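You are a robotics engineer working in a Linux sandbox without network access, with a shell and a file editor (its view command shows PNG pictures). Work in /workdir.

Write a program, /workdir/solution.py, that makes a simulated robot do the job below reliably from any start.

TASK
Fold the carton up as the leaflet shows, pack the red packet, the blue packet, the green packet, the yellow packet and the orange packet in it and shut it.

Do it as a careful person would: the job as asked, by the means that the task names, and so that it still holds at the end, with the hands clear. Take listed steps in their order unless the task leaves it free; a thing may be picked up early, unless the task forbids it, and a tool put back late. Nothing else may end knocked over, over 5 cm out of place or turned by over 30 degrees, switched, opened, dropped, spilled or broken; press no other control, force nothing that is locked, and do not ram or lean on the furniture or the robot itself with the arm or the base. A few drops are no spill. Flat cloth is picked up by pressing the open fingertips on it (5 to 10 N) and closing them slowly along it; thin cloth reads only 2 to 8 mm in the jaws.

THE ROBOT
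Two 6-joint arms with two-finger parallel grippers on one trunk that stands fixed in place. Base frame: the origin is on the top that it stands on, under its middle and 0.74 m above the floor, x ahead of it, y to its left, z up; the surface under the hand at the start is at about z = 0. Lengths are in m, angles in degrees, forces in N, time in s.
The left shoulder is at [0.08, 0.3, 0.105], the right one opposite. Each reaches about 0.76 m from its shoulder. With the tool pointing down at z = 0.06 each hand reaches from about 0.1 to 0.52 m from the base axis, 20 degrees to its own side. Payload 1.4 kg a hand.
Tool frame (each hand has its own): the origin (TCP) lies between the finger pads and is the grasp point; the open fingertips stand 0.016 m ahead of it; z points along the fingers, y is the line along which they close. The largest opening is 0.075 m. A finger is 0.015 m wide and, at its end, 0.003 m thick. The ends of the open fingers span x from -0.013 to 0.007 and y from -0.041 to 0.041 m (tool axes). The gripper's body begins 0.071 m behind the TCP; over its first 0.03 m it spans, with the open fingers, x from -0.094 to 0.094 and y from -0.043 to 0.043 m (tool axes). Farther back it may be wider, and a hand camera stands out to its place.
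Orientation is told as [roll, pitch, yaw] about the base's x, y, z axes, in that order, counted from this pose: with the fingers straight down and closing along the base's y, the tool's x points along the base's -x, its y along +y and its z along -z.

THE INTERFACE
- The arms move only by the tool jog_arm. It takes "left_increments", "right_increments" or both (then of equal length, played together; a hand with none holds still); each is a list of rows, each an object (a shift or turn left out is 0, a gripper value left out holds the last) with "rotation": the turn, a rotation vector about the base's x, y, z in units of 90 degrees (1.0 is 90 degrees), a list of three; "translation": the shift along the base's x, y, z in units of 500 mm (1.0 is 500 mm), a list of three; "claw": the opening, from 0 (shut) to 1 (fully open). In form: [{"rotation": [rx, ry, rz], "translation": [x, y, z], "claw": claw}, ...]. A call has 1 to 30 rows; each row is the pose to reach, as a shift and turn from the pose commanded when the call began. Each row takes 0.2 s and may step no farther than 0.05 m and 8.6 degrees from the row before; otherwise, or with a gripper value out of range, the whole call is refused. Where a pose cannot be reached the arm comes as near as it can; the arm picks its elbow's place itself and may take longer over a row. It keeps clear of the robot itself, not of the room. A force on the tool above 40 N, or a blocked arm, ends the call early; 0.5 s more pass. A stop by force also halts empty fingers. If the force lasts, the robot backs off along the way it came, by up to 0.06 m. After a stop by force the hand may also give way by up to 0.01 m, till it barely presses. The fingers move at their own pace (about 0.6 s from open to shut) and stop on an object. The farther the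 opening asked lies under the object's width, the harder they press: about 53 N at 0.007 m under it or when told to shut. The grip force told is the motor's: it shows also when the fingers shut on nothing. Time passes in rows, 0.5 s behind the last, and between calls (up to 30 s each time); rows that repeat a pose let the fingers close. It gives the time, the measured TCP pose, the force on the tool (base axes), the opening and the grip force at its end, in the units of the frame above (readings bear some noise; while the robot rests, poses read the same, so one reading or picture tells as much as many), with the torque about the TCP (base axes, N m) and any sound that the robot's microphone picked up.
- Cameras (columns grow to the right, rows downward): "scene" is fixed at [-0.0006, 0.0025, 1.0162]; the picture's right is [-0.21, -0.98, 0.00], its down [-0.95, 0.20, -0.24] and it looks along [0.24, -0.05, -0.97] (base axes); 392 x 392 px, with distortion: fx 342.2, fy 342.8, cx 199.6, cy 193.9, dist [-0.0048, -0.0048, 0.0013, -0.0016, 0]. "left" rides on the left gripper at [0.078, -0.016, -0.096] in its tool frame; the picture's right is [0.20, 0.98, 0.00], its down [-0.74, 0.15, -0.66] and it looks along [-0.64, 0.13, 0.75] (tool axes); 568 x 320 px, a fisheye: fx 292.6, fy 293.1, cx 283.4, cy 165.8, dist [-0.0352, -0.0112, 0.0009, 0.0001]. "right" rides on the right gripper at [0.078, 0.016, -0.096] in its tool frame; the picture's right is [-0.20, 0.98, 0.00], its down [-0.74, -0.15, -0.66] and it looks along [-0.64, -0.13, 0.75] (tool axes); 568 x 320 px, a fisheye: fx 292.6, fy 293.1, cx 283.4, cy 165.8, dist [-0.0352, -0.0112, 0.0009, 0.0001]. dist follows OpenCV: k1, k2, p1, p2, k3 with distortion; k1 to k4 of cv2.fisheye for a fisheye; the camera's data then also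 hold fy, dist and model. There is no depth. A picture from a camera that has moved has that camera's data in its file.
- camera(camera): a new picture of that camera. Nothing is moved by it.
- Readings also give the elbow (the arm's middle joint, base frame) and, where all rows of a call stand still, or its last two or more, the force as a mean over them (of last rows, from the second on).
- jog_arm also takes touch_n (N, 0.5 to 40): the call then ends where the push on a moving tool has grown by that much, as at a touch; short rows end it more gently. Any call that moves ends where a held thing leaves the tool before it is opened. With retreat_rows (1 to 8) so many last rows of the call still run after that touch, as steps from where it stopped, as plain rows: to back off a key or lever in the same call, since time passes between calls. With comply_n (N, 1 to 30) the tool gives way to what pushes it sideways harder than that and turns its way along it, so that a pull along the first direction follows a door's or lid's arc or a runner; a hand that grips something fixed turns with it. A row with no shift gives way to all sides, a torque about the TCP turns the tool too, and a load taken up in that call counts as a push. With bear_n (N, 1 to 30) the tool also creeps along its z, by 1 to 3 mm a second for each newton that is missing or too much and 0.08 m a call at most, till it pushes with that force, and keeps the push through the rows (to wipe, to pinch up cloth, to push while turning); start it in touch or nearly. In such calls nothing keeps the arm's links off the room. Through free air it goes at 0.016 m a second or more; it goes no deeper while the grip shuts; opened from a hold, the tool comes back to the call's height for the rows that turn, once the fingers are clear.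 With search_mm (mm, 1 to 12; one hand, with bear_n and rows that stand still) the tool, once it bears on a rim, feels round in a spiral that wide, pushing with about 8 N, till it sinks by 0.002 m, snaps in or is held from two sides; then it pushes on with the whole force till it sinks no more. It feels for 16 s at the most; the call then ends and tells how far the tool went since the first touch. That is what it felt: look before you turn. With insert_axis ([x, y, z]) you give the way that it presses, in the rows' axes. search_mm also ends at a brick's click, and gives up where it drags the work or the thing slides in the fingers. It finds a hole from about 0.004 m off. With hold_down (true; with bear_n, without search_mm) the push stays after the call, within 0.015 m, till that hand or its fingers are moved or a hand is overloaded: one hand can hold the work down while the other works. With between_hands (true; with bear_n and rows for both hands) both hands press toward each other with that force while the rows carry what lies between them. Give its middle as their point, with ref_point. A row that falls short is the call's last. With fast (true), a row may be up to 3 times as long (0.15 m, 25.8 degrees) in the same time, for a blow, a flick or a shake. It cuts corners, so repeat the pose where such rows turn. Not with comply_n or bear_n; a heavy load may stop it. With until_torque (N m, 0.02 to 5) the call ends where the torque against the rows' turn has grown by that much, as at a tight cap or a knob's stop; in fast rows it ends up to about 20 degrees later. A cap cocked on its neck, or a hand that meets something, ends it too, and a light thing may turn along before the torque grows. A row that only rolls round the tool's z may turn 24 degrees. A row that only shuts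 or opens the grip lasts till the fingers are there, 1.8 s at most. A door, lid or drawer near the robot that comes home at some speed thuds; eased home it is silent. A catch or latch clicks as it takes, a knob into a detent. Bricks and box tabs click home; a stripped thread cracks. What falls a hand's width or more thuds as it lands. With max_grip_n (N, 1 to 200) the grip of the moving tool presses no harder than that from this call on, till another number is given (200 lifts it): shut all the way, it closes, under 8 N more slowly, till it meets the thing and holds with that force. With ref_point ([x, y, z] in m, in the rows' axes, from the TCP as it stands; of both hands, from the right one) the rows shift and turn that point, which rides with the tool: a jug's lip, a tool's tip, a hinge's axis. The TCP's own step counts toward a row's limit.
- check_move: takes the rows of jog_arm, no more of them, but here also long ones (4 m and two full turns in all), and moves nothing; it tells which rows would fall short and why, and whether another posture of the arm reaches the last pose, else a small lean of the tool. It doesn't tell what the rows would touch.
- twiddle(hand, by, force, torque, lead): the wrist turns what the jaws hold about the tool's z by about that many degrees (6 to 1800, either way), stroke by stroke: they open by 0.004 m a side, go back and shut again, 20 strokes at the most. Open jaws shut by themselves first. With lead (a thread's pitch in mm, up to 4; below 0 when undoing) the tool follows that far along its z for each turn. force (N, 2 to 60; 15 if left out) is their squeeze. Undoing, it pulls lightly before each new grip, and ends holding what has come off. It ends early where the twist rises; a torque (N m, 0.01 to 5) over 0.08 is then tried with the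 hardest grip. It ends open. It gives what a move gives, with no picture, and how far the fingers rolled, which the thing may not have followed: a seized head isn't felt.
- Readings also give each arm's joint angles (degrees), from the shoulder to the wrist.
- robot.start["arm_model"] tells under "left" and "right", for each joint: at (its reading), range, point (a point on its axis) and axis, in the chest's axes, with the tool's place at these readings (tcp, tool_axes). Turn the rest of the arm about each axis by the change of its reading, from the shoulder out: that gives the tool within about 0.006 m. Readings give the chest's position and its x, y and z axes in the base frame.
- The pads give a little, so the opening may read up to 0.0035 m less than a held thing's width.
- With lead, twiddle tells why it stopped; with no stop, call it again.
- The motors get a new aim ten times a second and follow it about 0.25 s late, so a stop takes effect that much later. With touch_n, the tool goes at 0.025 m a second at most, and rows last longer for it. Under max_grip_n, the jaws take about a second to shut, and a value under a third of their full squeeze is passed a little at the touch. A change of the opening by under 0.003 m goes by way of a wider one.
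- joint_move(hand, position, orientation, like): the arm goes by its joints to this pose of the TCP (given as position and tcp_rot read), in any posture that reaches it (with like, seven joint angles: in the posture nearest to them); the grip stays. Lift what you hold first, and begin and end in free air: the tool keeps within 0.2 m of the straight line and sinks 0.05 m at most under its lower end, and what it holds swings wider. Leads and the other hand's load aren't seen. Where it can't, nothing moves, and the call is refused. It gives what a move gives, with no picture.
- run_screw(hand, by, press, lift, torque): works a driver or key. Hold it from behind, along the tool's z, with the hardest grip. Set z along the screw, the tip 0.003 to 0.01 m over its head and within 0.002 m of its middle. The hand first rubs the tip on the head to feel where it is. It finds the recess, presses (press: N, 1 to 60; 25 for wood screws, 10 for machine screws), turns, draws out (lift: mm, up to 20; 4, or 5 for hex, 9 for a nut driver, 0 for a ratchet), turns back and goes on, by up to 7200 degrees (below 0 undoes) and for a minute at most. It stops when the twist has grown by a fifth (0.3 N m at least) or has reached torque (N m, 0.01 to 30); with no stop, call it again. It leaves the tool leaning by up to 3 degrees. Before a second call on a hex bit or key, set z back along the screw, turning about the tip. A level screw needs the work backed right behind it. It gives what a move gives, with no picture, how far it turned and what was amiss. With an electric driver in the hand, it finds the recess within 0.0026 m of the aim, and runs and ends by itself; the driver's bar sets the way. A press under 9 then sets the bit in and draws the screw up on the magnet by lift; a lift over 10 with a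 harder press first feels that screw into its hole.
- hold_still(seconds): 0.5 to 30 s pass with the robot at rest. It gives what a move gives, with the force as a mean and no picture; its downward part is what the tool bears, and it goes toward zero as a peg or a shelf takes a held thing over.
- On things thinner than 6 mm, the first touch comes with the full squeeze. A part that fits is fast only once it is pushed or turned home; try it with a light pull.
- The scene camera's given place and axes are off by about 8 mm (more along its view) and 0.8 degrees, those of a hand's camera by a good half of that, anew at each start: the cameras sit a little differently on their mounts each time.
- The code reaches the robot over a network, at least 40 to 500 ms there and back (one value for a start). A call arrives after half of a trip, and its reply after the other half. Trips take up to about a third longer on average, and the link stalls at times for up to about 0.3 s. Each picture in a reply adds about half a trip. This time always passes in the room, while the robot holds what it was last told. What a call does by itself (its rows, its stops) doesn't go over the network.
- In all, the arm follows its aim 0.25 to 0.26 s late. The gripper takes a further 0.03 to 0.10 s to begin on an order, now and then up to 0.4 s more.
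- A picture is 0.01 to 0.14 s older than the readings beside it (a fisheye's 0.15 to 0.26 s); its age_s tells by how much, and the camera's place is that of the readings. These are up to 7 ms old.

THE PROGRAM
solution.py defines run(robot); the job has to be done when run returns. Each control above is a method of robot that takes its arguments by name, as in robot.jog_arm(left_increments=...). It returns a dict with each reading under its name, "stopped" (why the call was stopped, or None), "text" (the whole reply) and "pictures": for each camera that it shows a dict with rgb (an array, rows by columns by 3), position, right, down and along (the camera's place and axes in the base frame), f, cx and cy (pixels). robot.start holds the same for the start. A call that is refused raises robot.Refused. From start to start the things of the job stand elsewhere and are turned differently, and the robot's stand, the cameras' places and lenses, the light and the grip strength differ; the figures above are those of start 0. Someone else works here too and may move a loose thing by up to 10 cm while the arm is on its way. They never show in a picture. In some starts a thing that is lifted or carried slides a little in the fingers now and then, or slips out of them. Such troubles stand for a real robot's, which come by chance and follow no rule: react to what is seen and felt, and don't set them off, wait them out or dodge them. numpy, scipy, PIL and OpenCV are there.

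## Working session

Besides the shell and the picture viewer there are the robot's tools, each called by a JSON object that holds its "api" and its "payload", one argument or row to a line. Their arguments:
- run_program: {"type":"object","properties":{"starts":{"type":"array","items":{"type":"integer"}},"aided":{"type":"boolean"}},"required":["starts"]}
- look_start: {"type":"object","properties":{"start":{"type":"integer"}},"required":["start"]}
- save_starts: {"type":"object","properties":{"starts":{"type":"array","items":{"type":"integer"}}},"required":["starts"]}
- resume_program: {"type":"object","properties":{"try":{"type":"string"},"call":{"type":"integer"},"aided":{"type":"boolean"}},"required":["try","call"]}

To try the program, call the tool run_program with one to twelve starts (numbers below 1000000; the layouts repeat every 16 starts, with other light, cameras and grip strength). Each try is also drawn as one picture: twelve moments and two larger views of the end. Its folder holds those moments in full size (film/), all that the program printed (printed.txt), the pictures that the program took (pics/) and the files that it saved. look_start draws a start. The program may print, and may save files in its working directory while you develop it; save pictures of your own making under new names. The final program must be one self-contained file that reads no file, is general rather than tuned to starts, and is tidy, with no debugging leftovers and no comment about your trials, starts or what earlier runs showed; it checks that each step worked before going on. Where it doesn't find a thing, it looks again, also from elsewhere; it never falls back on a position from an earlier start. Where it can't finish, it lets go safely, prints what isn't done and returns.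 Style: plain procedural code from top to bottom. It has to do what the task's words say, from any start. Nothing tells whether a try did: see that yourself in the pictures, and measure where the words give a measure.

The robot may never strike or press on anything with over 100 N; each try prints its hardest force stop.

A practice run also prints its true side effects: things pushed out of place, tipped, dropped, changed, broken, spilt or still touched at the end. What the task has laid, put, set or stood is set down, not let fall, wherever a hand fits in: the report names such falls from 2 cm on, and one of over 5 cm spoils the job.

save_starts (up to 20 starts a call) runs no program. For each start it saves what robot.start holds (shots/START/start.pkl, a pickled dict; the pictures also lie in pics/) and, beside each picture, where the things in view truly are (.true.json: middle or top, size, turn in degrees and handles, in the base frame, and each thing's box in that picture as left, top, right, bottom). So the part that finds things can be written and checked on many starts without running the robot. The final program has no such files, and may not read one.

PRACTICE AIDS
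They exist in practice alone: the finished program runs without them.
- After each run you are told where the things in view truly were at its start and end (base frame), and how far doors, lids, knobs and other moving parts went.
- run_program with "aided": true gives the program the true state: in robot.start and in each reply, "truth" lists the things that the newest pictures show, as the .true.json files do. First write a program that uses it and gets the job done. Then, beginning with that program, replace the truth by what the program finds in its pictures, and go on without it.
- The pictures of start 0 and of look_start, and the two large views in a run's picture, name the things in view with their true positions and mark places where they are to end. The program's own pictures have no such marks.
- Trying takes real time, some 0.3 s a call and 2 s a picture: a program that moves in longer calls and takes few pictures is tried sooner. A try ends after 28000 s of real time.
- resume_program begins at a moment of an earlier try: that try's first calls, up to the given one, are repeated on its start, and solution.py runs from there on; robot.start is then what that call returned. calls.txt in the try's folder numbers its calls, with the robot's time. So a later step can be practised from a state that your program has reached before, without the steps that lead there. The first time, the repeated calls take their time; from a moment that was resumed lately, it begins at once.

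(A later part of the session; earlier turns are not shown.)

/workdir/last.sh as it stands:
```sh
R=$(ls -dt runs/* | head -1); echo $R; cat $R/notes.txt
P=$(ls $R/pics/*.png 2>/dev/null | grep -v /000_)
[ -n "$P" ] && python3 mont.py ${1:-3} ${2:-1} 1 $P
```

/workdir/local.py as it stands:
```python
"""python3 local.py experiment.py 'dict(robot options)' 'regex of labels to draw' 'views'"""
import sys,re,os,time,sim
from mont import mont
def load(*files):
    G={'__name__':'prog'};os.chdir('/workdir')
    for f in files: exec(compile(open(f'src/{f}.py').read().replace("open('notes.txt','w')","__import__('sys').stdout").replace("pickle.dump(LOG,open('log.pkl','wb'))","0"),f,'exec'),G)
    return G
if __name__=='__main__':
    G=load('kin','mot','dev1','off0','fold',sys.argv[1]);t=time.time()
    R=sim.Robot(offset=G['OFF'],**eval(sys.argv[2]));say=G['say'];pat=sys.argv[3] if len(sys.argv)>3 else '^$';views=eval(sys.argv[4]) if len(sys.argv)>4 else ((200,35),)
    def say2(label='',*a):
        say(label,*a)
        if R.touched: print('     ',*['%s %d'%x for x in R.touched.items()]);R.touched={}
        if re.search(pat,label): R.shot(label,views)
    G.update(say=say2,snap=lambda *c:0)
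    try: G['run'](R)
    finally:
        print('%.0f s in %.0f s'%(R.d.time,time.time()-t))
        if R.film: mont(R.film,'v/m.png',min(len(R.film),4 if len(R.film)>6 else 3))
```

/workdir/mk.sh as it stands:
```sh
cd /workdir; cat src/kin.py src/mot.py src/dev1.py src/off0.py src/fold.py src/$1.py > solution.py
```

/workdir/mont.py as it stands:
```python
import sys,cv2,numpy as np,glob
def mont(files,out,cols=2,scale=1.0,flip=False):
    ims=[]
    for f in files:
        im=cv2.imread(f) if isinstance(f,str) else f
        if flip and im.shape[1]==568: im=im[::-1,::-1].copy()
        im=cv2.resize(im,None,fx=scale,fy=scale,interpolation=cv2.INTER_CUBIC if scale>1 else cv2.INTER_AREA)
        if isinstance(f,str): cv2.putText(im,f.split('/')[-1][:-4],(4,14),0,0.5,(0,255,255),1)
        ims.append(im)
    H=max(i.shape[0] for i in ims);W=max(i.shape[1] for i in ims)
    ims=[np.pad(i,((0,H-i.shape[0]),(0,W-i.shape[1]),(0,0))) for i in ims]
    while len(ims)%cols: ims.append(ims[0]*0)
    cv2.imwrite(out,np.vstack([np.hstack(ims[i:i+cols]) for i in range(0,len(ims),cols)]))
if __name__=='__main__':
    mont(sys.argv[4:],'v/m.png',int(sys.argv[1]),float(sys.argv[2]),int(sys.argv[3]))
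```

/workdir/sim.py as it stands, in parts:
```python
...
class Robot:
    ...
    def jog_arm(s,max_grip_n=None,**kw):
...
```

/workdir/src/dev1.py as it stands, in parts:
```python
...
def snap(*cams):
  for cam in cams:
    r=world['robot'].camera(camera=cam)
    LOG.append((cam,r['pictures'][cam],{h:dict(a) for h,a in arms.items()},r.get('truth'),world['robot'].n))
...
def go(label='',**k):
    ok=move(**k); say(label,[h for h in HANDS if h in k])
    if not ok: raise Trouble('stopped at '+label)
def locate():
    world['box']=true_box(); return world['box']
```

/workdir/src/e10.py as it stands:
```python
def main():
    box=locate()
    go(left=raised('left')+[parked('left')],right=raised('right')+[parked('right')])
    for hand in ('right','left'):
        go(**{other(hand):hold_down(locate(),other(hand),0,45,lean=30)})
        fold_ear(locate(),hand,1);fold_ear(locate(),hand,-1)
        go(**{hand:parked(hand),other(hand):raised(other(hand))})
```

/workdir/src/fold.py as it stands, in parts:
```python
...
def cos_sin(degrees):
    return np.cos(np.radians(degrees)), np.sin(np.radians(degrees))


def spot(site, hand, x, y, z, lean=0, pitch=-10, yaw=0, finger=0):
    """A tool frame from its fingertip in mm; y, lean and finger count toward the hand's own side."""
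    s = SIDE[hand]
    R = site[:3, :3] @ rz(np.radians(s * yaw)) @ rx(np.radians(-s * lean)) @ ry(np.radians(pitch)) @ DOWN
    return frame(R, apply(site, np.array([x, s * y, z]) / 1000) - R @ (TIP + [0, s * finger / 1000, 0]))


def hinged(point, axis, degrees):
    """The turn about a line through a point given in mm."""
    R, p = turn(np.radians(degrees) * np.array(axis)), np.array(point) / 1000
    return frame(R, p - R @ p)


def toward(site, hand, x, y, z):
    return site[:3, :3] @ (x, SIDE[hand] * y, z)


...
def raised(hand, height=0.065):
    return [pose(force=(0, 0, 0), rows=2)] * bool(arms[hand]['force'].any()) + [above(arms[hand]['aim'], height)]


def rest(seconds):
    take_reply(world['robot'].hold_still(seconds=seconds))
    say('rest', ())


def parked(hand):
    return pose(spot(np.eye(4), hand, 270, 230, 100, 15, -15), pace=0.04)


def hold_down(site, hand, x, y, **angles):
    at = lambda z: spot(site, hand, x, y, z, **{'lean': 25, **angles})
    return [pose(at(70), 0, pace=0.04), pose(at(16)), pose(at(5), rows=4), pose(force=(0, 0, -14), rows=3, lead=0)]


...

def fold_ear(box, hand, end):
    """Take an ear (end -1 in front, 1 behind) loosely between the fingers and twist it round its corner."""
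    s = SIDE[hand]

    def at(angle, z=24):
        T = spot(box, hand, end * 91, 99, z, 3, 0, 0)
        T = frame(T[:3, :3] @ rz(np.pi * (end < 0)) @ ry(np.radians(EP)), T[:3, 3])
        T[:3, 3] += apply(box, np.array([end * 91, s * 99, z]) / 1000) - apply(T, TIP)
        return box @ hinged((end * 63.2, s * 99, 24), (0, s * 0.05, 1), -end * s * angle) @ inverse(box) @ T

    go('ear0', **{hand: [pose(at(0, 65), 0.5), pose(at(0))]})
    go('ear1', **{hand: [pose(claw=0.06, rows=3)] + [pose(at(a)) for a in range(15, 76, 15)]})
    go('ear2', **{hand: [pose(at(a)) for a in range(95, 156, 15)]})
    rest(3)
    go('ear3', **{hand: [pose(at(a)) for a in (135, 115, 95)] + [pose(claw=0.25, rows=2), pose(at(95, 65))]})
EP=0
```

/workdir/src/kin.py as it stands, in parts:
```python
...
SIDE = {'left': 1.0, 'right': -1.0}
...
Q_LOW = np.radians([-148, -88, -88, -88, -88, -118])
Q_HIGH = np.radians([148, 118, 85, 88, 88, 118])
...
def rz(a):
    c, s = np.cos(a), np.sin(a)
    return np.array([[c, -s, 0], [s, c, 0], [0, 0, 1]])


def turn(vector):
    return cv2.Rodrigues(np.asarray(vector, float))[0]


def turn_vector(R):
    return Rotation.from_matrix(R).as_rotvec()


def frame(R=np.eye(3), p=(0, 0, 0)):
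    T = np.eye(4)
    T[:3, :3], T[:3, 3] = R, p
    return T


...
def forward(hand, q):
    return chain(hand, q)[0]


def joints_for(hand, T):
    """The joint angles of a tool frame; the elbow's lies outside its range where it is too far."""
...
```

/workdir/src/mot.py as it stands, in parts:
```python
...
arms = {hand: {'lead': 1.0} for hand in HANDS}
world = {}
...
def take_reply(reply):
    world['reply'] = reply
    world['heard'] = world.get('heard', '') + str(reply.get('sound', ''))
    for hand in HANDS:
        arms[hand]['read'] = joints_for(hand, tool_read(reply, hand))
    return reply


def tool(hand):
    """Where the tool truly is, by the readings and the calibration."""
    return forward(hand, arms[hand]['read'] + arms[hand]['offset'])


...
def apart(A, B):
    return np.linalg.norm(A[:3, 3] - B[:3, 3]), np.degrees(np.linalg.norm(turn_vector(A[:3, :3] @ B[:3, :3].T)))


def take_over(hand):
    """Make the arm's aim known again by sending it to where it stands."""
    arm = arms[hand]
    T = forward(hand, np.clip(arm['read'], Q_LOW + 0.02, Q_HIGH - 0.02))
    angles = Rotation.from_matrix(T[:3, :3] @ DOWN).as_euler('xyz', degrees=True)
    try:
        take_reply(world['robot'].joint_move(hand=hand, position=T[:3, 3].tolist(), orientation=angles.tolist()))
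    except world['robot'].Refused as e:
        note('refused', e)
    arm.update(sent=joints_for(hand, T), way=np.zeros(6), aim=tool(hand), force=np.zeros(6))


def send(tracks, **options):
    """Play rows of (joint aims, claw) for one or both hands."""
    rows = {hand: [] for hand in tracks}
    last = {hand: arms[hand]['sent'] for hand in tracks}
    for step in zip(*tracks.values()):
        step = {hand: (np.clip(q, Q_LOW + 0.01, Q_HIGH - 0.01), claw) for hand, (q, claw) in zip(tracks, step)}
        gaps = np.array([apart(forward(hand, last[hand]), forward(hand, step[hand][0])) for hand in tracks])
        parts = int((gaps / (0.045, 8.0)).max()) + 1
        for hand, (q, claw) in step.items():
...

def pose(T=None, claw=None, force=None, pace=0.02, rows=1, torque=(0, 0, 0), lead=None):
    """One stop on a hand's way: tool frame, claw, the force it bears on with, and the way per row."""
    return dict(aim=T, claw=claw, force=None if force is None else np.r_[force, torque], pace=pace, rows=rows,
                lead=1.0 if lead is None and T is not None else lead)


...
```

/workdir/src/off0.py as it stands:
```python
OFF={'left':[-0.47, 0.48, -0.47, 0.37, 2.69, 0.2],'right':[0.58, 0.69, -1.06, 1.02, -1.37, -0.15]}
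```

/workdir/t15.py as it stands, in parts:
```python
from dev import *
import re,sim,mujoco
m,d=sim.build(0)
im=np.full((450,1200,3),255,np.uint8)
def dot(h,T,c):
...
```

```bash
cd /workdir && sed -i 's/end \* 91/end * 100/g; s/^EP=0/EP=-20/' src/fold.py && python3 local.py e10 "dict(box=(.18,-.03,0),fold=dict(LS=84,RS=84,RF=-7,RB=-7),mut=.8)" 'ear[02]' '((180,50),)' | grep  'NEAR\|ear3\|TROU\|PEAK'; sed -i "s/^        go(\*\*{hand:parked.*/&;snap('scene')/" src/e10.py; sh mk.sh e10
```

```text
9 ear3 RB=90 RS=84 | r 58,-65,67 e0,0,0 f-1,2,-7 w19
   ! 14 jog_arm NEAR 18 r_cam25 r_sh13
14 ear3 RF=90 RS=84 | r -58,-65,67 e0,0,0 f-4,3,-7 w19
   ! 15 jog_arm NEAR 17 r_cam25 r_sh13
21 ear3 LB=90 LS=84 | l 58,65,67 e0,0,0 f0,-1,-7 w19
26 ear3 LF=90 LS=84 | l -58,65,67 e0,0,0 f-3,-2,-7 w19
```

{"api": "resume_program", "payload": {
  "try": "028_start0",
  "call": 86,
  "aided": true
}}

```text
start 0: the program ran to its end; ended at 264 s after 22 calls; force stops 0; side effects: spares box is still touched; picture: runs/029_start0/film.png
truly, at the start (base frame, m): carton middle [0.17, -0.045, 0.002], turned -119.0 degrees; red packet middle [0.272, 0.208, 0.019], turned 167.0 degrees; carton inside top [0.172, -0.046, 0.003], turned -119.0 degrees; blue packet middle [0.343, 0.248, 0.018], turned 167.0 degrees; green packet middle [0.297, 0.315, 0.019], turned 167.0 degrees; yellow packet middle [0.265, -0.42, 0.018], turned 93.0 degrees; orange packet middle [0.343, -0.375, 0.018], turned 93.0 degrees; left order board middle [0.314, 0.255, 0.005], turned 77.0 degrees; carton lid flap middle [0.391, -0.169, 0.002], turned to 0.0 degrees (shut 90.0, open 0.0); right order board middle [0.304, -0.398, 0.005], turned 3.0 degrees; carton right lid wing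 middle [0.271, -0.226, 0.002], turned to 0.0 degrees (shut 90.0, open 0.0); carton lid middle [0.322, -0.13, 0.002], turned to -0.0 degrees (shut 90.0, open 0.0); carton right back ear middle [0.19, -0.192, 0.002], turned to 0.0 degrees (shut 90.0, open 0.0); carton back wall middle [0.248, -0.089, 0.002], turned to -0.0 degrees (shut 90.0, open 0.0); carton left lid wing middle [0.377, -0.036, 0.002], turned to 0.0 degrees (shut 90.0, open 0.0); orange t-shirt middle [0.411, 0.579, 0.035], its own corners (two of the hem, then the upper outer ends) [[0.383, 0.545, 0.006], [0.394, 0.603, 0.005], [0.379, 0.665, 0.005], [0.448, 0.531, 0.005]], the middle of its top edge [0.427, 0.635, 0.026], 20% lying open
truly, at the end (base frame, m): carton middle [0.232, -0.041, 0.002], turned -97.0 degrees; red packet middle [0.272, 0.208, 0.019], turned 167.0 degrees; carton inside top [0.234, -0.041, 0.003], turned -97.0 degrees; blue packet middle [0.343, 0.248, 0.018], turned 167.0 degrees; green packet middle [0.297, 0.315, 0.019], turned 167.0 degrees; yellow packet middle [0.265, -0.42, 0.018], turned 93.0 degrees; orange packet middle [0.343, -0.375, 0.018], turned 93.0 degrees; carton right side middle [0.219, -0.14, 0.024], turned to 82.1 degrees (shut 90.0, open 0.0); carton left back ear middle [0.305, 0.025, 0.027], turned to 88.1 degrees (shut 90.0, open 0.0); carton right front ear middle [0.159, -0.103, 0.028], turned to 88.5 degrees (shut 90.0, open 0.0); carton right back ear middle [0.286, -0.123, 0.027], turned to 87.9 degrees (shut 90.0, open 0.0); carton left side middle [0.245, 0.058, 0.024], turned to 81.7 degrees (shut 90.0, open 0.0); carton front wall middle [0.143, -0.029, 0.002], turned to 0.1 degrees (shut 90.0, open 0.0); carton back wall middle [0.32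, -0.052, 0.002], turned to 0.0 degrees (shut 90.0, open 0.0); carton wall top middle [0.118, -0.026, 0.002], turned to -0.4 degrees (shut 90.0, open 0.0); carton left lid wing middle [0.42, 0.044, 0.002], turned to 0.1 degrees (shut 90.0, open 0.0)
truly, parts that move: carton lid flap turns from 90 (shut) to 0 (open) degrees: 0 at the start, 0 to 0 on the way, 0 at the end; carton right lid wing turns from 90 (shut) to 0 (open) degrees: 0 at the start, 0 to 0.1 on the way, 0.1 at the end; carton lid turns from 90 (shut) to 0 (open) degrees: -0 at the start, -0 to -0 on the way, -0 at the end; carton right back ear turns from 90 (shut) to 0 (open) degrees: 0 at the start, -7.4 to 152.2 on the way, 87.9 at the end; carton back wall turns from 90 (shut) to 0 (open) degrees: -0 at the start, -0 to 0.1 on the way, 0 at the end; carton left lid wing turns from 90 (shut) to 0 (open) degrees: 0 at the start, 0 to 0.1 on the way, 0.1 at the end; carton right side turns from 90 (shut) to 0 (open) degrees: 84.5 at the start, 82.1 to 100.6 on the way, 82.1 at the end; carton left side turns from 90 (shut) to 0 (open) degrees: 73.8 at the start, 73.8 to 142.7 on the way, 81.7 at the end
```

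```bash
cd /workdir && sh last.sh
```

```text
runs/029_start0
3  box=231,-41,2,-8,0 LB=-3 LF=11 LS=84 RB=-5 RF=9 RS=84 | l 1,273,100 e0,0,0 f-1,1,1 w0 | r 65,-182,99 e0,0,-1 f-2,-1,-2 w0
4  I=1 | l -2,47,4 e-2,2,-1 f-1,-1,13 w0
5 ear0 | r 99,-99,24 e-1,0,0 f1,0,3 w38
6 ear1 RB=71 RS=87 | r 75,-60,26 e2,4,0 f-2,0,-2 w4
7 ear2 RB=152 RS=85 | r 32,-81,25 e2,3,0 f-3,-2,0 w4
8 rest
9 ear3 RB=88 RS=83 | r 60,-63,68 e2,2,2 f-2,0,-2 w19
10 ear0 | r -100,-100,24 e0,-1,0 f0,0,1 w38
11 ear1 box=232,-41,2,-7,0 RF=71 RS=86 | r -76,-64,27 e-2,-1,1 f0,1,1 w4
12 ear2 RF=153 RS=83 | r -34,-81,26 e-2,2,1 f-1,-2,-2 w4
13 rest
14 ear3 RF=89 RS=82 | r -60,-62,67 e0,1,1 f-1,1,-3 w19
15  | l 1,39,72 e1,-6,7 f1,0,-2 w0 | r 61,-184,99 e0,-1,-1 f-3,0,-3 w19
17  | r -1,-48,6 e-1,-3,1 f1,2,11 w0
18 ear0 | l 100,99,23 e0,0,-1 f0,0,2 w38
19 ear1 LB=72 LS=86 | l 75,63,25 e3,-1,-1 f-3,3,0 w4
20 ear2 LB=152 LS=84 | l 34,83,24 e4,0,0 f-4,2,-1 w4
21 rest LB=153 RF=88
22 ear3 LB=88 LS=82 | l 57,65,65 e-1,0,-2 f-1,0,-4 w19
TROUBLE the left arm does not reach there[-62.5  -1.1  24.9  73.5 -19.3 119.8]
```

```bash
cd /workdir && python3 - <<'E'
s=open('src/fold.py').read()
s=s[:s.index('def fold_ear')]+'''def fold_ear(box, hand, end):
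    """Take an ear (end -1 in front, 1 behind) loosely between the fingers and twist it round its corner."""
    s = SIDE[hand]

    def at(angle, z=24, askew=0):
        site = box @ hinged((end * 63.2, s * 99, 24), (0, s * 0.05, 1), -end * s * angle)
        return spot(site, hand, end * 100, 99, z, 0, -20, 180 * (end < 0) - end * askew)

    go('ear0', **{hand: [pose(at(0, 65, 20), 0.5), pose(at(0, askew=20))]})
    go('ear1', **{hand: [pose(at(20), 0.06, rows=4)] + [pose(at(a)) for a in range(35, 156, 15)]})
    rest(3)
    go('ear3', **{hand: [pose(at(a)) for a in (135, 115, 95)] + [pose(claw=0.25, rows=2), pose(at(95, 65))]})


def placed(x, y, yaw):
    return frame(rz(np.radians(yaw)), (x, y, 0))


def nose_down(box, degrees):
    return box @ hinged((-66.5, 0, 1.5), (0, -1, 0), degrees)


def between(A, B, share):
    R = turn(share * turn_vector(B[:3, :3] @ A[:3, :3].T)) @ A[:3, :3]
    return frame(R, A[:3, 3] * (1 - share) + B[:3, 3] * share)


def swing_box(box, goal, crease=0, pitch=0):
    """Take the left wall and slide the box round on its front crease, the lid clear of the table."""
    at = lambda site, z=22: spot(site, 'left', 0, 98, z, 3, pitch)
    go('take', left=[pose(at(box, 65), 0.5), pose(at(box)), pose(claw=0, rows=3), pose(rows=2)])
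    if crease:
        go('crease', left=[pose(at(nose_down(box, a))) for a in np.linspace(0, crease, 6)])
        rest(3)
    go('swing', left=[pose(at(nose_down(box, a))) for a in np.linspace(crease, 13, 4)]
       + [pose(at(nose_down(between(box, goal, k), 13))) for k in np.linspace(0, 1, 8)] + [pose(at(goal), rows=3)])
    go('let go', left=[pose(claw=0.4, rows=3), pose(at(goal, 65))])


def roll_front(box):
    """Push the front wall up and the inner wall over the ears, then squeeze the two till the tabs click."""
    site = box @ frame(rz(np.pi / 2))
    at = lambda y, z, lean=25, finger=0: spot(site, 'left', 0, y, z, lean, -10, finger=finger)

    def rise(angle, clear=0):
        c, s = cos_sin(angle)
        push = np.interp(angle, (20, 90), (0, 3.5))
        return pose(at(66.5 + 84 * c + (4 + clear) * s, 1.5 + 84 * s - (4 + clear) * c, np.interp(angle, (30, 90), (50, 25))), 0,
                    force=toward(site, 'left', 0, -push * s, push * c))

    def over(angle):
        c, s = cos_sin(angle)
        push = np.interp(angle, (0, 90, 180), (3.5, 6, 8))
        return pose(at(63 - 36 * s + 5 * c, 45 + 36 * c + 5 * s, 25), 0, force=toward(site, 'left', 0, -push * c, -push * s))

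    go('under', right=hold_down(site, 'right', 0, 50, lean=30), left=[pose(at(180, 70, 50), 0, pace=0.04), pose(at(175, 25, 50)), rise(18)])
    go('rise', left=[rise(a) for a in range(30, 91, 12)])
    for aa in ((15, 30, 45), (60, 75, 90), (105, 120), (135, 150), (165, 180)):
        go('over', left=[over(a) for a in aa])
'''
open('src/fold.py','w').write(s)
E
cat > src/e11.py <<'E'
def main():
    box=locate()
    if TRUE['left front ear']['now']<60 if 'left front ear' in TRUE else 1:
        go(right=raised('right',.02)+hold_down(box,'right',0,45,lean=30)[1:],left=raised('left'))
        fold_ear(box,'left',-1)
    go(left=raised('left')+[pose(spot(box,'left',0,98,70,3,0,-40))],right=raised('right')+[pose(spot(np.eye(4),'right',330,300,130,0,-15))])
    swing_box(locate(),placed(.245,0,-90),55,15)
    go(left=pose(spot(np.eye(4),'left',260,150,100,20,-10,-20)))
    roll_front(locate())
E
python3 local.py e11 "dict(box=(.232,-.04,-7),fold=dict(LS=82,RS=82,RF=88,RB=88,LF=88,LB=88),mut=.8)" 'crease|swing|under|rise|over' '((170,25),)'
```

```text
3  box=232,-40,1,-7,0 LB=88 LF=88 LS=82 RB=88 RF=88 RS=82 | l 0,98,70 e0,0,0 f-9,12,-3 w75 | r 129,-246,130 e0,0,0 f10,4,8 w75
4 take box=233,-41,2,-6,0 LS=87 | l 0,98,22 e0,-1,0 f0,-1,7 w3
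      l_tip:LS 14 l_fin:LS 13
5 crease box=207,-39,62,-6,55 B=-2 F=48 I=2 LS=85 L=-1 T=6 | l -17,98,74 e1,-3,6 f4,-7,9 w3
      l_tip:LS 15 l_fin:LS 19
6 rest box=212,-40,63,-4,55 F=46 I=3 LS=84
      l_tip:LS 15 l_fin:LS 19
TROUBLE the left arm does not reach there[-52.2  55.5 -45.2  90.    4.2  37.9]
16 s in 2 s
```

View /workdir/v/m.png

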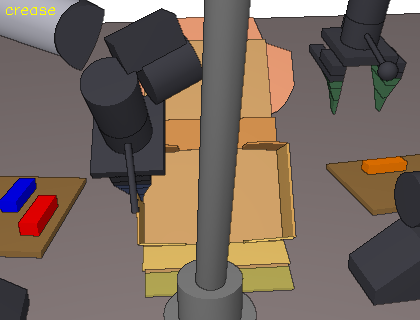

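```bash
cd /workdir && sed -i 's/placed(.245,0,-90),55,15/placed(.235,0,-90),55,5/' src/e11.py
python3 local.py e11 "dict(box=(.18,-.03,0),fold=dict(LS=82,RS=82,RF=88,RB=88,LF=88,LB=88),mut=.8)" 'swing|under|rise|over' '((160,25),)'
```

```text
3  box=180,-30,1,0,0 LB=88 LF=88 LS=82 RB=88 RF=88 RS=82 | l 0,98,70 e0,0,0 f-5,12,-3 w75 | r 150,-270,130 e0,0,0 f10,3,8 w75
4 take box=181,-31,1,1,0 LS=87 | l 1,98,22 e0,-1,0 f-1,0,7 w3
      l_tip:LS 11 l_fin:LS 16
   ! 5 jog_arm NEAR 5 l_j518 pole
5 crease box=156,-34,62,2,53 B=-2 F=45 I=2 LS=85 L=-2 T=6 | l -16,99,74 e2,-4,7 f10,9,0 w3
      l_tip:LS 14 l_fin:LS 16
6 rest box=160,-34,64,4,53 F=42 I=4 LS=84 T=7
      l_tip:LS 14 l_fin:LS 15
   ! 7 jog_arm PEAK 45 N
   ! 7 jog_arm NEAR 5 l_j518 pole
7 swing box=232,4,10,-90,7 B=6 F=19 I=0 LW=1 LS=86 L=1 T=0 | l 2,97,29 e-2,-4,7 f-18,-15,-2 w0
      l_tip:LS 81 l_fin:LS 59
TROUBLE the left arm does not reach there[-52.   47.9 -41.9  89.8   0.7  38.1]
23 s in 3 s
```

View /workdir/v/m.png

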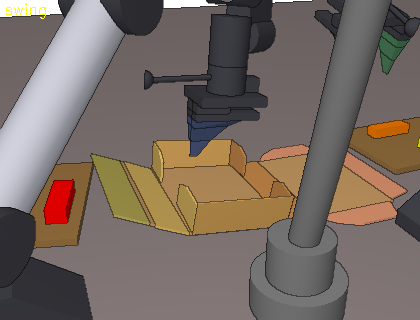

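```bash
cd /workdir && python3 - <<'E'
s=open('src/fold.py').read()
a=s.index('def swing_box');b=s.index('def roll_front')
s=s[:a]+'''def swing_box(box, goal, midway=None):
    """Take the left wall and slide the box round on its front crease, the lid clear of the table."""
    at = lambda site, z=22: spot(site, 'left', 0, 98, z, 1, -8)
    slide = lambda A, B: [pose(at(nose_down(between(A, B, k), 13))) for k in np.linspace(0, 1, 5)]
    go('take', left=[pose(at(box, 65), 0.5), pose(at(box)), pose(claw=0, rows=3), pose(rows=2)])
    if midway is not None:
        go('crease', left=slide(box, midway) + [pose(at(nose_down(midway, a)), force=(0, 0, -a / 12)) for a in (25, 40, 55)])
        rest(3)
        go('back', left=[pose(at(nose_down(midway, a))) for a in (40, 25)])
        box = midway
    go('swing', left=slide(box, goal) + [pose(at(goal), rows=3)])
    go('let go', left=[pose(claw=0.4, rows=3), pose(at(goal, 65))])


'''+s[b:]
open('src/fold.py','w').write(s)
E
sed -i 's/placed(.235,0,-90),55,5/placed(.23,-.01,-90),placed(.22,-.02,-40)/' src/e11.py
python3 local.py e11 "dict(box=(.18,-.03,0),fold=dict(LS=82,RS=82,RF=88,RB=88,LF=88,LB=88),mut=.8)" 'swing|under|rise|over' '((160,25),)'
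```

```text
3  box=180,-30,1,0,0 LB=88 LF=88 LS=82 RB=88 RF=88 RS=82 | l 0,98,70 e0,0,0 f-5,12,-3 w75 | r 150,-270,130 e0,0,0 f10,3,8 w75
4 take box=181,-30,1,0,0 LS=89 | l -1,97,22 e0,-1,0 f2,2,7 w2
      l_tip:LS 14
   ! 5 jog_arm NEAR 7 l_cam25 l_base11
5 crease box=198,1,49,-39,45 B=-3 F=45 LS=88 L=-2 | l -17,98,63 e-4,1,-5 f7,2,11 w2
      l_tip:LS 128 l_fin:LS 53
6 rest box=200,1,48,-39,45
      l_tip:LS 23 l_fin:LS 8
7 back box=214,-12,22,-41,14 B=-4 F=16 I=-2 LS=86 T=-2 | l -10,97,47 e-3,1,-1 f-10,1,-3 w2
      l_tip:LS 119 l_fin:LS 54
8 swing box=232,-15,7,-89,5 B=5 F=20 I=0 LW=2 LS=91 L=0 T=0 | l -3,97,29 e0,1,7 f-13,-9,0 w0
      l_tip:LS 77 l_fin:LS 37
9 let go box=228,-17,1,-89,0 B=0 LW=0 LS=82 | l -6,100,67 e0,0,2 f-2,-1,-7 w30
      l_tip:LS 62
10  | l -166,35,100 e0,0,0 f5,9,4 w30
11 under | l -148,0,23 e0,0,0 f-9,12,1 w0 | r 51,-1,5 e1,-1,0 f0,0,15 w0
      l_tip:I 1 r_tip:base 12
12 rise box=228,-17,4,-89,2 B=2 F=71 I=16 T=22 | l -73,-1,84 e-2,-1,-1 f-13,-5,-5 w0
      r_tip:base 23 l_tip:I 4
13 over box=228,-17,1,-89,0 B=0 F=87 I=24 LF=89 RF=89 T=32 | l -45,-1,71 e-4,-1,-3 f-14,-5,0 w0
      l_tip:I 5 r_tip:base 19
14 over F=91 I=43 LF=97 LS=84 RF=97 RS=84 T=54 | l -33,-1,50 e-6,-1,0 f-5,2,16 w0
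      l_tip:I 9 r_tip:base 20
15 over I=60 LF=96 LS=85 RF=96 RS=85 T=57 | l -35,0,41 e-5,0,9 f-2,-3,22 w0
      l_tip:I 15 r_tip:base 20
16 over F=90 I=70 LF=93 LS=86 RF=93 RS=86 T=64 | l -38,0,32 e3,0,16 f9,5,16 w0
      l_tip:I 13 r_tip:base 19
17 over F=87 I=74 LF=89 LS=87 RF=89 RS=87 T=69 | l -42,0,29 e16,0,20 f16,4,10 w0
      l_tip:I 10 r_tip:base 19 l_fin:I 2
41 s in 6 s
```

View /workdir/v/m.png

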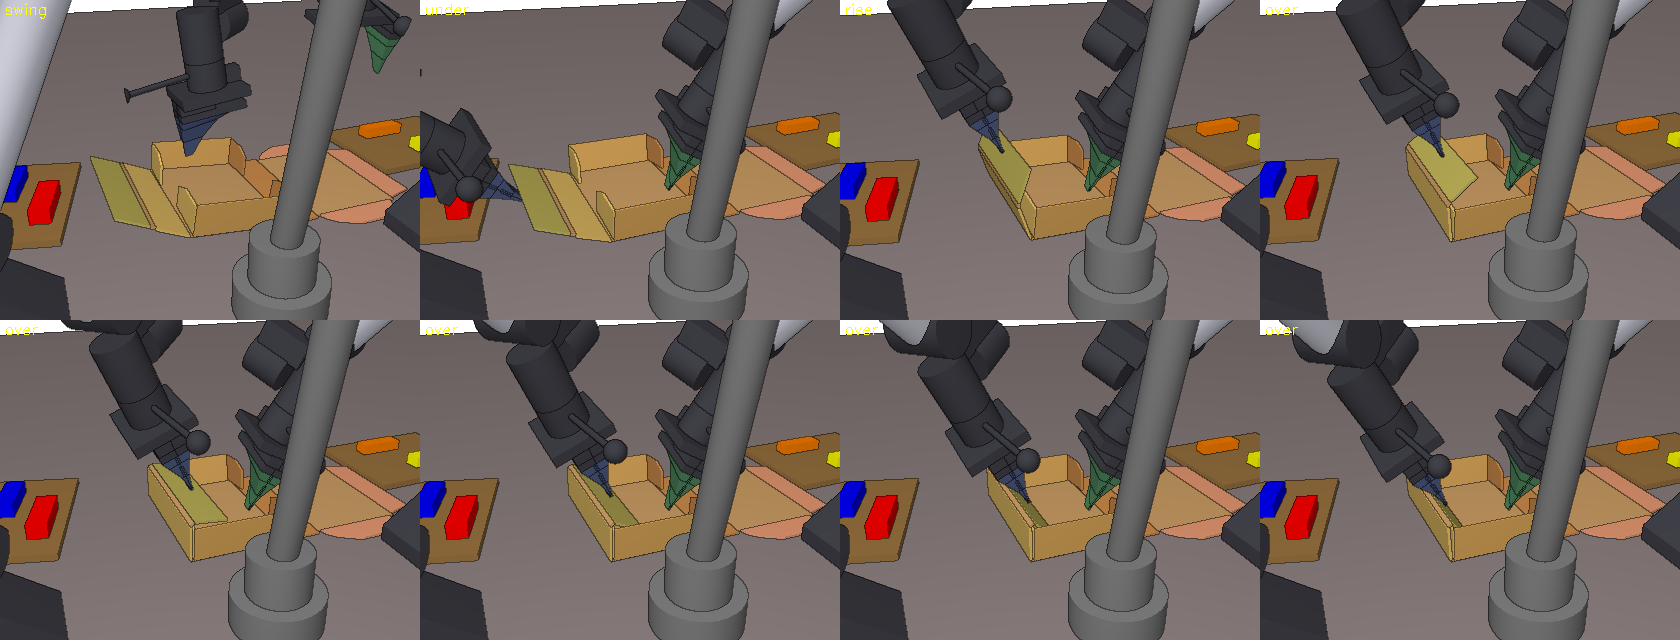

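```bash
cd /workdir && python3 - <<'E'
s=open('src/fold.py').read()
a=s.index('    def over(angle):')
s=s[:a]+'''    def over(angle):
        c, s = cos_sin(angle)
        push = np.interp(angle, (0, 90, 150), (3.5, 6, 7))
        gap = np.interp(angle, (15, 60, 120, 150), (0, 60, 60, 50))
        return pose(at(63 - 36 * s + 5 * c, 45 + 36 * c + 5 * s, np.interp(angle, (60, 120, 135), (25, 15, 0)), -gap / 2), gap / 75,
                    force=toward(site, 'left', 0, -push * c, -push * s))

    go('under', right=hold_down(site, 'right', 0, 50, lean=30), left=[pose(at(180, 70, 50), 0, pace=0.04), pose(at(175, 25, 50)), rise(18)])
    go('rise', left=[rise(a) for a in range(30, 91, 12)])
    for aa in ((15, 30, 45), (60, 75, 90), (105, 120)):
        go('over', left=[over(a) for a in aa])
    go('away', right=raised('right') + [parked('right')])
    go('over', left=[over(a) for a in (135, 150)])
    go('squeeze', left=[pose(at(63, 18, 0), 0.45, (0, 0, -4), rows=2)])
    go('squeeze', left=[pose(claw=0.25, rows=2)])
    go('squeeze', left=[pose(claw=0, rows=3)])
    rest(2)
    go('open', left=[pose(claw=0.5, rows=3)])
    go('up', left=raised('left'))
'''
open('src/fold.py','w').write(s)
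E
python3 local.py e11 "dict(box=(.18,-.03,0),fold=dict(LS=82,RS=82,RF=88,RB=88,LF=88,LB=88),mut=.8)" | tail -24; sh mk.sh e11
```

```text
      r_tip:base 23 l_tip:I 4
13 over box=228,-17,1,-89,0 B=0 F=87 I=25 LF=89 RF=89 T=33 | l -64,0,63 e-5,0,-3 f-6,0,10 w40
      l_tip:I 5 r_tip:base 20
14 over F=91 I=42 LF=97 LS=84 RF=97 RS=84 T=53 | l -62,-1,40 e-6,-1,0 f-13,-5,5 w60
      l_tip:I 8 r_tip:base 21
15 over I=59 LF=96 RF=96 T=55 | l -64,-1,33 e-5,-1,9 f-12,-5,11 w60
      l_tip:I 13 r_tip:base 21
16 away F=86 I=63 LF=89 LS=86 RF=89 RS=86 T=66 | r 214,38,100 e0,0,0 f-4,-9,-6 w0
      l_tip:I 11 r_tip:base 17
17 over box=228,-16,1,-89,0 F=87 I=69 LS=87 RS=87 T=70 | l -65,0,28 e0,0,12 f7,0,13 w50
      l_tip:I 9
18 squeeze box=229,-11,1,-89,0 I=66 T=71 | l -53,-1,26 e4,0,8 f-12,-5,6 w34
      l_tip:I 9
19 squeeze F=90 I=84 LF=91 LS=88 RF=91 RS=88 T=72 | l -58,-1,26 e-1,0,8 f-11,-5,7 w20
      l_tip:I 15 l_tip:F 22
20 squeeze box=228,-17,2,-89,0 I=105 LF=90 RF=90 | l -64,0,25 e-1,0,7 f-7,-5,7 w8
      l_tip:F 97 l_tip:I 98 l_tip:T 21
21 rest box=227,-16,2,-89,0 I=110 LS=89 L=1 RS=89 T=70
      l_tip:F 84 l_tip:I 85 l_tip:T 33
22 open box=227,-16,1,-89,0 F=86 I=80 LF=89 LS=88 L=0 RF=89 RS=88 T=60 | l -55,2,25 e7,1,7 f-3,-2,8 w38
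      l_tip:F 66 l_tip:I 68 l_tip:T 2
23 up box=225,-4,24,-89,12 B=5 F=81 I=74 LS=87 L=5 P=2 RS=87 T=51 | l -46,1,65 e4,-1,0 f0,0,-7 w38
      l_tip:I 4 l_tip:F 5
51 s in 8 s
```

```bash
cd /workdir && tail -2 runs/029_start0/calls.txt
```

```text
107 259.9 s hold_still
108 264.1 s jog_arm
```

```bash
cd /workdir && python3 - <<'E'
s=open('src/fold.py').read()
s=s.replace("""    go('squeeze', left=[pose(claw=0, rows=3)])
""","""    go('squeeze', left=[pose(claw=0.17, rows=3)])
    go('squeeze', left=[pose(claw=0.11, rows=3)])
""")
open('src/fold.py','w').write(s)
E
sh mk.sh e11
```

```text
(no output)
```

{"api": "resume_program", "payload": {
  "try": "029_start0",
  "call": 108,
  "aided": true
}}

```text
start 0: the program ran to its end; ended at 317 s after 16 calls; force stops 0; side effects: spares box left side is still touched; picture: runs/030_start0/film.png
truly, at the start (base frame, m): carton middle [0.17, -0.045, 0.002], turned -119.0 degrees; red packet middle [0.272, 0.208, 0.019], turned 167.0 degrees; carton inside top [0.172, -0.046, 0.003], turned -119.0 degrees; blue packet middle [0.343, 0.248, 0.018], turned 167.0 degrees; green packet middle [0.297, 0.315, 0.019], turned 167.0 degrees; yellow packet middle [0.265, -0.42, 0.018], turned 93.0 degrees; orange packet middle [0.343, -0.375, 0.018], turned 93.0 degrees; left order board middle [0.314, 0.255, 0.005], turned 77.0 degrees; carton lid flap middle [0.391, -0.169, 0.002], turned to 0.0 degrees (shut 90.0, open 0.0); right order board middle [0.304, -0.398, 0.005], turned 3.0 degrees; carton right lid wing middle [0.271, -0.226, 0.002], turned to 0.0 degrees (shut 90.0, open 0.0); carton lid middle [0.322, -0.13, 0.002], turned to -0.0 degrees (shut 90.0, open 0.0); carton right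 back ear middle [0.19, -0.192, 0.002], turned to 0.0 degrees (shut 90.0, open 0.0); carton back wall middle [0.248, -0.089, 0.002], turned to -0.0 degrees (shut 90.0, open 0.0); carton left lid wing middle [0.377, -0.036, 0.002], turned to 0.0 degrees (shut 90.0, open 0.0); orange t-shirt middle [0.411, 0.579, 0.035], its own corners (two of the hem, then the upper outer ends) [[0.383, 0.545, 0.006], [0.394, 0.603, 0.005], [0.379, 0.665, 0.005], [0.448, 0.531, 0.005]], the middle of its top edge [0.427, 0.635, 0.026], 20% lying open
truly, at the end (base frame, m): carton middle [0.231, -0.014, 0.002], turned -180.0 degrees; red packet middle [0.272, 0.208, 0.019], turned 167.0 degrees; carton inside top [0.231, -0.016, 0.003], turned -180.0 degrees; blue packet middle [0.343, 0.248, 0.018], turned 167.0 degrees; green packet middle [0.297, 0.315, 0.019], turned 167.0 degrees; yellow packet middle [0.265, -0.42, 0.018], turned 93.0 degrees; orange packet middle [0.343, -0.375, 0.018], turned 93.0 degrees; carton left side middle [0.33, -0.014, 0.024], turned to 84.2 degrees (shut 90.0, open 0.0); carton left back ear middle [0.305, -0.078, 0.026], turned to 88.0 degrees (shut 90.0, open 0.0); carton left front ear middle [0.301, 0.051, 0.027], turned to 87.1 degrees (shut 90.0, open 0.0); carton front wall middle [0.23, 0.073, 0.011], turned to 23.9 degrees (shut 90.0, open 0.0); carton back wall middle [0.231, -0.103, 0.002], turned to 0.0 degrees (shut 90.0, open 0.0); carton wall top middle [0.23, 0.097, 0.021], turned to 0.9 degrees (shut 90.0, open 0.0); carton inner wall middle [0.23, 0.12, 0.032], turned to 0.9 degrees (shut 90.0, open 0.0); right order board middle [0.304, -0.398, 0.005], turned 3.0 degrees; carton lid flap middle [0.232, -0.267, 0.002], turned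 to 0.0 degrees (shut 90.0, open 0.0)
truly, parts that move: carton lid flap turns from 90 (shut) to 0 (open) degrees: 0 at the start, 0 to 0 on the way, 0 at the end; carton right lid wing turns from 90 (shut) to 0 (open) degrees: 0 at the start, 0 to 0.1 on the way, 0.1 at the end; carton lid turns from 90 (shut) to 0 (open) degrees: -0 at the start, -0 to -0 on the way, -0 at the end; carton right back ear turns from 90 (shut) to 0 (open) degrees: 0 at the start, -5.2 to 152.2 on the way, 87.9 at the end; carton back wall turns from 90 (shut) to 0 (open) degrees: -0 at the start, -2.6 to 2.8 on the way, 0 at the end; carton left lid wing turns from 90 (shut) to 0 (open) degrees: 0 at the start, 0 to 0.1 on the way, 0.1 at the end; carton right side turns from 90 (shut) to 0 (open) degrees: 84.5 at the start, 82 to 87 on the way, 82 at the end; carton right front ear turns from 90 (shut) to 0 (open) degrees: 9.2 at the start, 9.2 to 153.3 on the way, 88.4 at the end
```

```bash
cd /workdir && sh last.sh
```

```text
runs/030_start0
3  box=232,-40,2,-7,0 LB=88 LS=82 RB=88 RF=88 RS=82 | l 55,65,65 e-1,1,0 f-1,1,-2 w19 | r -1,-49,5 e-1,-3,0 f1,1,14 w0
4 ear0 I=1 LF=11 | l -100,99,24 e0,1,0 f0,1,2 w38
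6 ear1 box=233,-40,2,-8,0 LF=151 LS=85 | l -32,80,26 e0,-2,1 f1,-3,1 w4
7 rest LF=152
8 ear3 LF=88 LS=82 | l -61,63,65 e-1,1,-1 f-2,0,-2 w19
9  | l -3,100,70 e-1,3,0 f-3,3,-2 w19 | r 133,-242,129 e1,2,-1 f-4,1,-3 w0
10 take box=232,-39,2,-8,0 LS=90 | l 2,97,22 e1,0,0 f0,-1,7 w2
11 crease box=194,-4,53,-38,50 B=-3 F=50 LF=87 LS=86 T=1 | l -14,98,69 e-2,-5,1 f-2,1,10 w2
12 rest box=194,-4,53,-39,50
13 back box=210,-12,25,-40,20 B=-2 F=26 LS=88 | l -3,98,47 e-1,-1,-1 f-4,-1,-2 w2
14 swing box=231,-14,5,-90,3 B=3 F=24 LS=89 | l 2,97,24 e6,0,2 f-4,-4,0 w2
   ! 15 jog_arm left hand out of reach, approached as far as the arm can: row 1 (row 1: the arm can't take that pose from this posture; short by 0.0 m and 3.0 degrees)
16 let go box=231,-14,2,-90,0 B=0 LS=84 | l 3,98,25 e0,0,0 f1,0,0 w10
TROUBLE stopped at let go
```

```bash
cd /workdir && cat > t20.py <<'E'
from local import load
G=load('kin','mot','dev1','off0','fold');globals().update(G)
for z in (22,45,65):
    T=spot(placed(.23,-.01,-90),'left',0,98,z,1,-8);print(np.degrees(joints_for('left',T))-OFF['left'])
import pickle
s=pickle.load(open('shots/0/start.pkl','rb'))
print([ (j['at'],j['range']) for j in s['arm_model']['left']['joints']] if 'joints' in s['arm_model']['left'] else s['arm_model']['left'])
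E
python3 t20.py; tail -3 runs/030_start0/calls.txt; grep -h "out of reach" runs/*/notes.txt runs/*/printed.txt | cut -c1-250 | head
```

```text
[-50.1  34.3 -11.6  61.3  -8.5  38.9]
[-50.1  33.7 -15.8  66.2  -8.5  38.9]
[-50.1  33.5 -20.1  70.7  -8.5  38.9]
{'at': [0.69, 24.83, 0.0, 76.43, 78.8, 88.89, 0.89], 'range': [[-148.0, 173.0], [-88.0, 118.0], [0.0, 0.0], [2.0, 175.0], [-88.0, 88.0], [2.0, 178.0], [-118.0, 118.0]], 'point': [[0.06, 0.3, -0.0409], [0.08, 0.2997, 0.0], [0.08, 0.2997, 0.0], [0.1909, 0.2984, 0.2396], [0.4428, 0.2954, 0.2506], [0.4823, 0.2949, 0.1766], [0.4427, 0.2947, 0.1413]], 'axis': [[0.0, 0.0, -1.0], [0.012, 0.9999, 0.0], [0.0, 0.0, 0.0], [0.012, 0.9999, 0.0], [0.012, 0.9999, 0.0], [0.9999, -0.012, -0.0011], [0.0013, 0.0193, 0.9998]], 'slides': [False, False, False, False, False, False, False], 'tcp': [0.3985, 0.292, 0.0104], 'tool_axes': [[-1.0, -0.0036, 0.0014], [-0.0036, 0.9998, -0.0193], [-0.0013, -0.0193, -0.9998]]}
122 313.7 s jog_arm
123 315.3 s jog_arm
124 316.4 s joint_move
   ! 5 jog_arm right hand out of reach, approached as far as the arm can: row 9 (row 9: the arm would meet the robot's body; short by 0.01 m and 2.0 degrees)
   ! 8 jog_arm right hand out of reach, approached as far as the arm can: row 1 (row 1: the arm would meet the robot's body; short by 0.026 m and 4.0 degrees)
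   ! 4 jog_arm right hand out of reach, approached as far as the arm can: row 8 (row 8: the arm would meet the robot's body; short by 0.005 m and 1.0 degrees)
   ! 13 jog_arm left hand out of reach, approached as far as the arm can: row 4 (row 4: the arm would meet the other arm; short by 0.01 m and 7.0 degrees)
   ! 4 jog_arm right hand out of reach, approached as far as the arm can: row 7 (row 7: the arm would meet the robot's body; short by 0.006 m and 1.0 degrees)
   ! 4 jog_arm right hand out of reach, approached as far as the arm can: row 18 (row 18: the arm would meet the robot's body; short by 0.01 m and 2.0 degrees)
   ! 24 jog_arm right hand out of reach, approached as far as the arm can: row 8 (row 8: the arm would meet the robot's body; short by 0.016 m and 1.0 degrees)
   ! 15 jog_arm left hand out of reach, approached as far as the arm can: row 1 (row 1: the arm can't take that pose from this posture; short by 0.0 m and 3.0 degrees)
   ! right hand out of reach, approached as far as the arm can: row 5 (row 5: the arm would meet the other arm; short by 0.011 m and 2.0 degrees)
```

```bash
cd /workdir && python3 - <<'E'
s=open('src/mot.py').read()
a=s.index('def send');b=s.index('def pose')
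s=s[:a]+'''def send(tracks, tries=3, **options):
    """Play rows of (joint aims, claw) for one or both hands."""
    rows = {hand: [] for hand in tracks}
    last = {hand: arms[hand]['sent'] for hand in tracks}
    for step in zip(*tracks.values()):
        step = {hand: (np.clip(q, Q_LOW + 0.01, Q_HIGH - 0.01), claw) for hand, (q, claw) in zip(tracks, step)}
        gaps = np.array([apart(forward(hand, last[hand]), forward(hand, step[hand][0])) for hand in tracks])
        parts = int((gaps / (0.045, 8.0)).max()) + 1
        for hand, (q, claw) in step.items():
            rows[hand] += [(last[hand] + (q - last[hand]) * (i + 1) / parts, claw) for i in range(parts)]
            last[hand] = q
    for first in range(0, len(next(iter(rows.values()))), 30):
        arguments = {}
        for hand in tracks:
            start = forward(hand, arms[hand]['sent'])
            arguments[hand + '_increments'] = []
            for q, claw in rows[hand][first:first + 30]:
                T = forward(hand, q)
                arguments[hand + '_increments'].append({
                    'translation': ((T - start)[:3, 3] / 0.5).tolist(),
                    'rotation': (turn_vector(T[:3, :3] @ start[:3, :3].T) / (np.pi / 2)).tolist(),
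                    'claw': float(claw)})
                arms[hand]['sent'] = q
        reply = take_reply(world['robot'].jog_arm(**arguments, **options))
        short = re.search(r'out of reach.*?row (\\d+)', reply['text'])
        if reply['stopped'] or short:
            for hand in tracks:
                take_over(hand)
            if short and tries:
                return send({hand: rows[hand][first + int(short[1]):] for hand in tracks}, tries - 1, **options)
            for hand in tracks:
                arms[hand].update(way=np.zeros(6), aim=tool(hand), force=np.zeros(6))
            return False
    return True


'''+s[b:]
s=s.replace("    arm.update(sent=joints_for(hand, T), way=np.zeros(6), aim=tool(hand), force=np.zeros(6))\n","    arm['sent'] = joints_for(hand, T)\n")
open('src/mot.py','w').write(s)
s=open('src/kin.py').read()
open('src/kin.py','w').write('import re\n\n'+s)
E
cat > src/e12.py <<'E'
def main():
    box=locate()
    go(left=[pose(claw=.4,rows=2)]+raised('left')+[pose(spot(np.eye(4),'left',260,150,100,20,-10,-20))])
    roll_front(locate())
    go(left=parked('left'));snap('left','right')
E
sh mk.sh e12
```

```text
(no output)
```

{"api": "resume_program", "payload": {
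  "try": "030_start0",
  "call": 124,
  "aided": true
}}

```text
start 0: the program ran to its end; ended at 356 s after 20 calls; force stops 0; side effects: none; picture: runs/031_start0/film.png
truly, at the start (base frame, m): carton middle [0.17, -0.045, 0.002], turned -119.0 degrees; red packet middle [0.272, 0.208, 0.019], turned 167.0 degrees; carton inside top [0.172, -0.046, 0.003], turned -119.0 degrees; blue packet middle [0.343, 0.248, 0.018], turned 167.0 degrees; green packet middle [0.297, 0.315, 0.019], turned 167.0 degrees; yellow packet middle [0.265, -0.42, 0.018], turned 93.0 degrees; orange packet middle [0.343, -0.375, 0.018], turned 93.0 degrees; left order board middle [0.314, 0.255, 0.005], turned 77.0 degrees; carton lid flap middle [0.391, -0.169, 0.002], turned to 0.0 degrees (shut 90.0, open 0.0); right order board middle [0.304, -0.398, 0.005], turned 3.0 degrees; carton right lid wing middle [0.271, -0.226, 0.002], turned to 0.0 degrees (shut 90.0, open 0.0); carton lid middle [0.322, -0.13, 0.002], turned to -0.0 degrees (shut 90.0, open 0.0); carton right back ear middle [0.19, -0.192, 0.002], turned to 0.0 degrees (shut 90.0, open 0.0); carton back wall middle [0.248, -0.089, 0.002], turned to -0.0 degrees (shut 90.0, open 0.0); carton left lid wing middle [0.377, -0.036, 0.002], turned to 0.0 degrees (shut 90.0, open 0.0); orange t-shirt middle [0.411, 0.579, 0.035], its own corners (two of the hem, then the upper outer ends) [[0.383, 0.545, 0.006], [0.394, 0.603, 0.005], [0.379, 0.665, 0.005], [0.448, 0.531, 0.005]], the middle of its top edge [0.427, 0.635, 0.026], 20% lying open
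truly, at the end (base frame, m): carton middle [0.249, 0.025, 0.002], turned 179.0 degrees; red packet middle [0.272, 0.208, 0.019], turned 167.0 degrees; carton inside top [0.249, 0.023, 0.003], turned 179.0 degrees; blue packet middle [0.343, 0.248, 0.018], turned 167.0 degrees; green packet middle [0.297, 0.315, 0.019], turned 167.0 degrees; yellow packet middle [0.266, -0.422, 0.018], turned 93.0 degrees; orange packet middle [0.343, -0.378, 0.018], turned 93.0 degrees; carton lid flap middle [0.245, -0.228, 0.002], turned to 0.0 degrees (shut 90.0, open 0.0); carton inner wall middle [0.25, 0.127, 0.061], turned to 22.3 degrees (shut 90.0, open 0.0); left order board middle [0.314, 0.255, 0.005], turned 77.0 degrees; carton wall top middle [0.25, 0.125, 0.036], turned to 23.9 degrees (shut 90.0, open 0.0); carton lid middle [0.246, -0.149, 0.002], turned to 0.0 degrees (shut 90.0, open 0.0); carton front wall middle [0.25, 0.108, 0.017], turned to 43.6 degrees (shut 90.0, open 0.0); carton left lid wing middle [0.355, -0.153, 0.002], turned to 0.1 degrees (shut 90.0, open 0.0); carton left front ear middle [0.32, 0.088, 0.027], turned to 87.5 degrees (shut 90.0, open 0.0); carton right front ear middle [0.18, 0.09, 0.027], turned to 87.8 degrees (shut 90.0, open 0.0)
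truly, parts that move: carton lid flap turns from 90 (shut) to 0 (open) degrees: 0 at the start, 0 to 0 on the way, 0 at the end; carton right lid wing turns from 90 (shut) to 0 (open) degrees: 0 at the start, 0 to 0.1 on the way, 0.1 at the end; carton lid turns from 90 (shut) to 0 (open) degrees: -0 at the start, -0.1 to 0.9 on the way, 0 at the end; carton right back ear turns from 90 (shut) to 0 (open) degrees: 0 at the start, 0 to 87.9 on the way, 87.8 at the end; carton back wall turns from 90 (shut) to 0 (open) degrees: -0 at the start, -2.6 to 2.8 on the way, 0.2 at the end; carton left lid wing turns from 90 (shut) to 0 (open) degrees: 0 at the start, 0 to 0.1 on the way, 0.1 at the end; carton right side turns from 90 (shut) to 0 (open) degrees: 82.1 at the start, 82 to 85.9 on the way, 84.8 at the end; carton left back ear turns from 90 (shut) to 0 (open) degrees: 88.1 at the start, 88 to 88.1 on the way, 88 at the end
```

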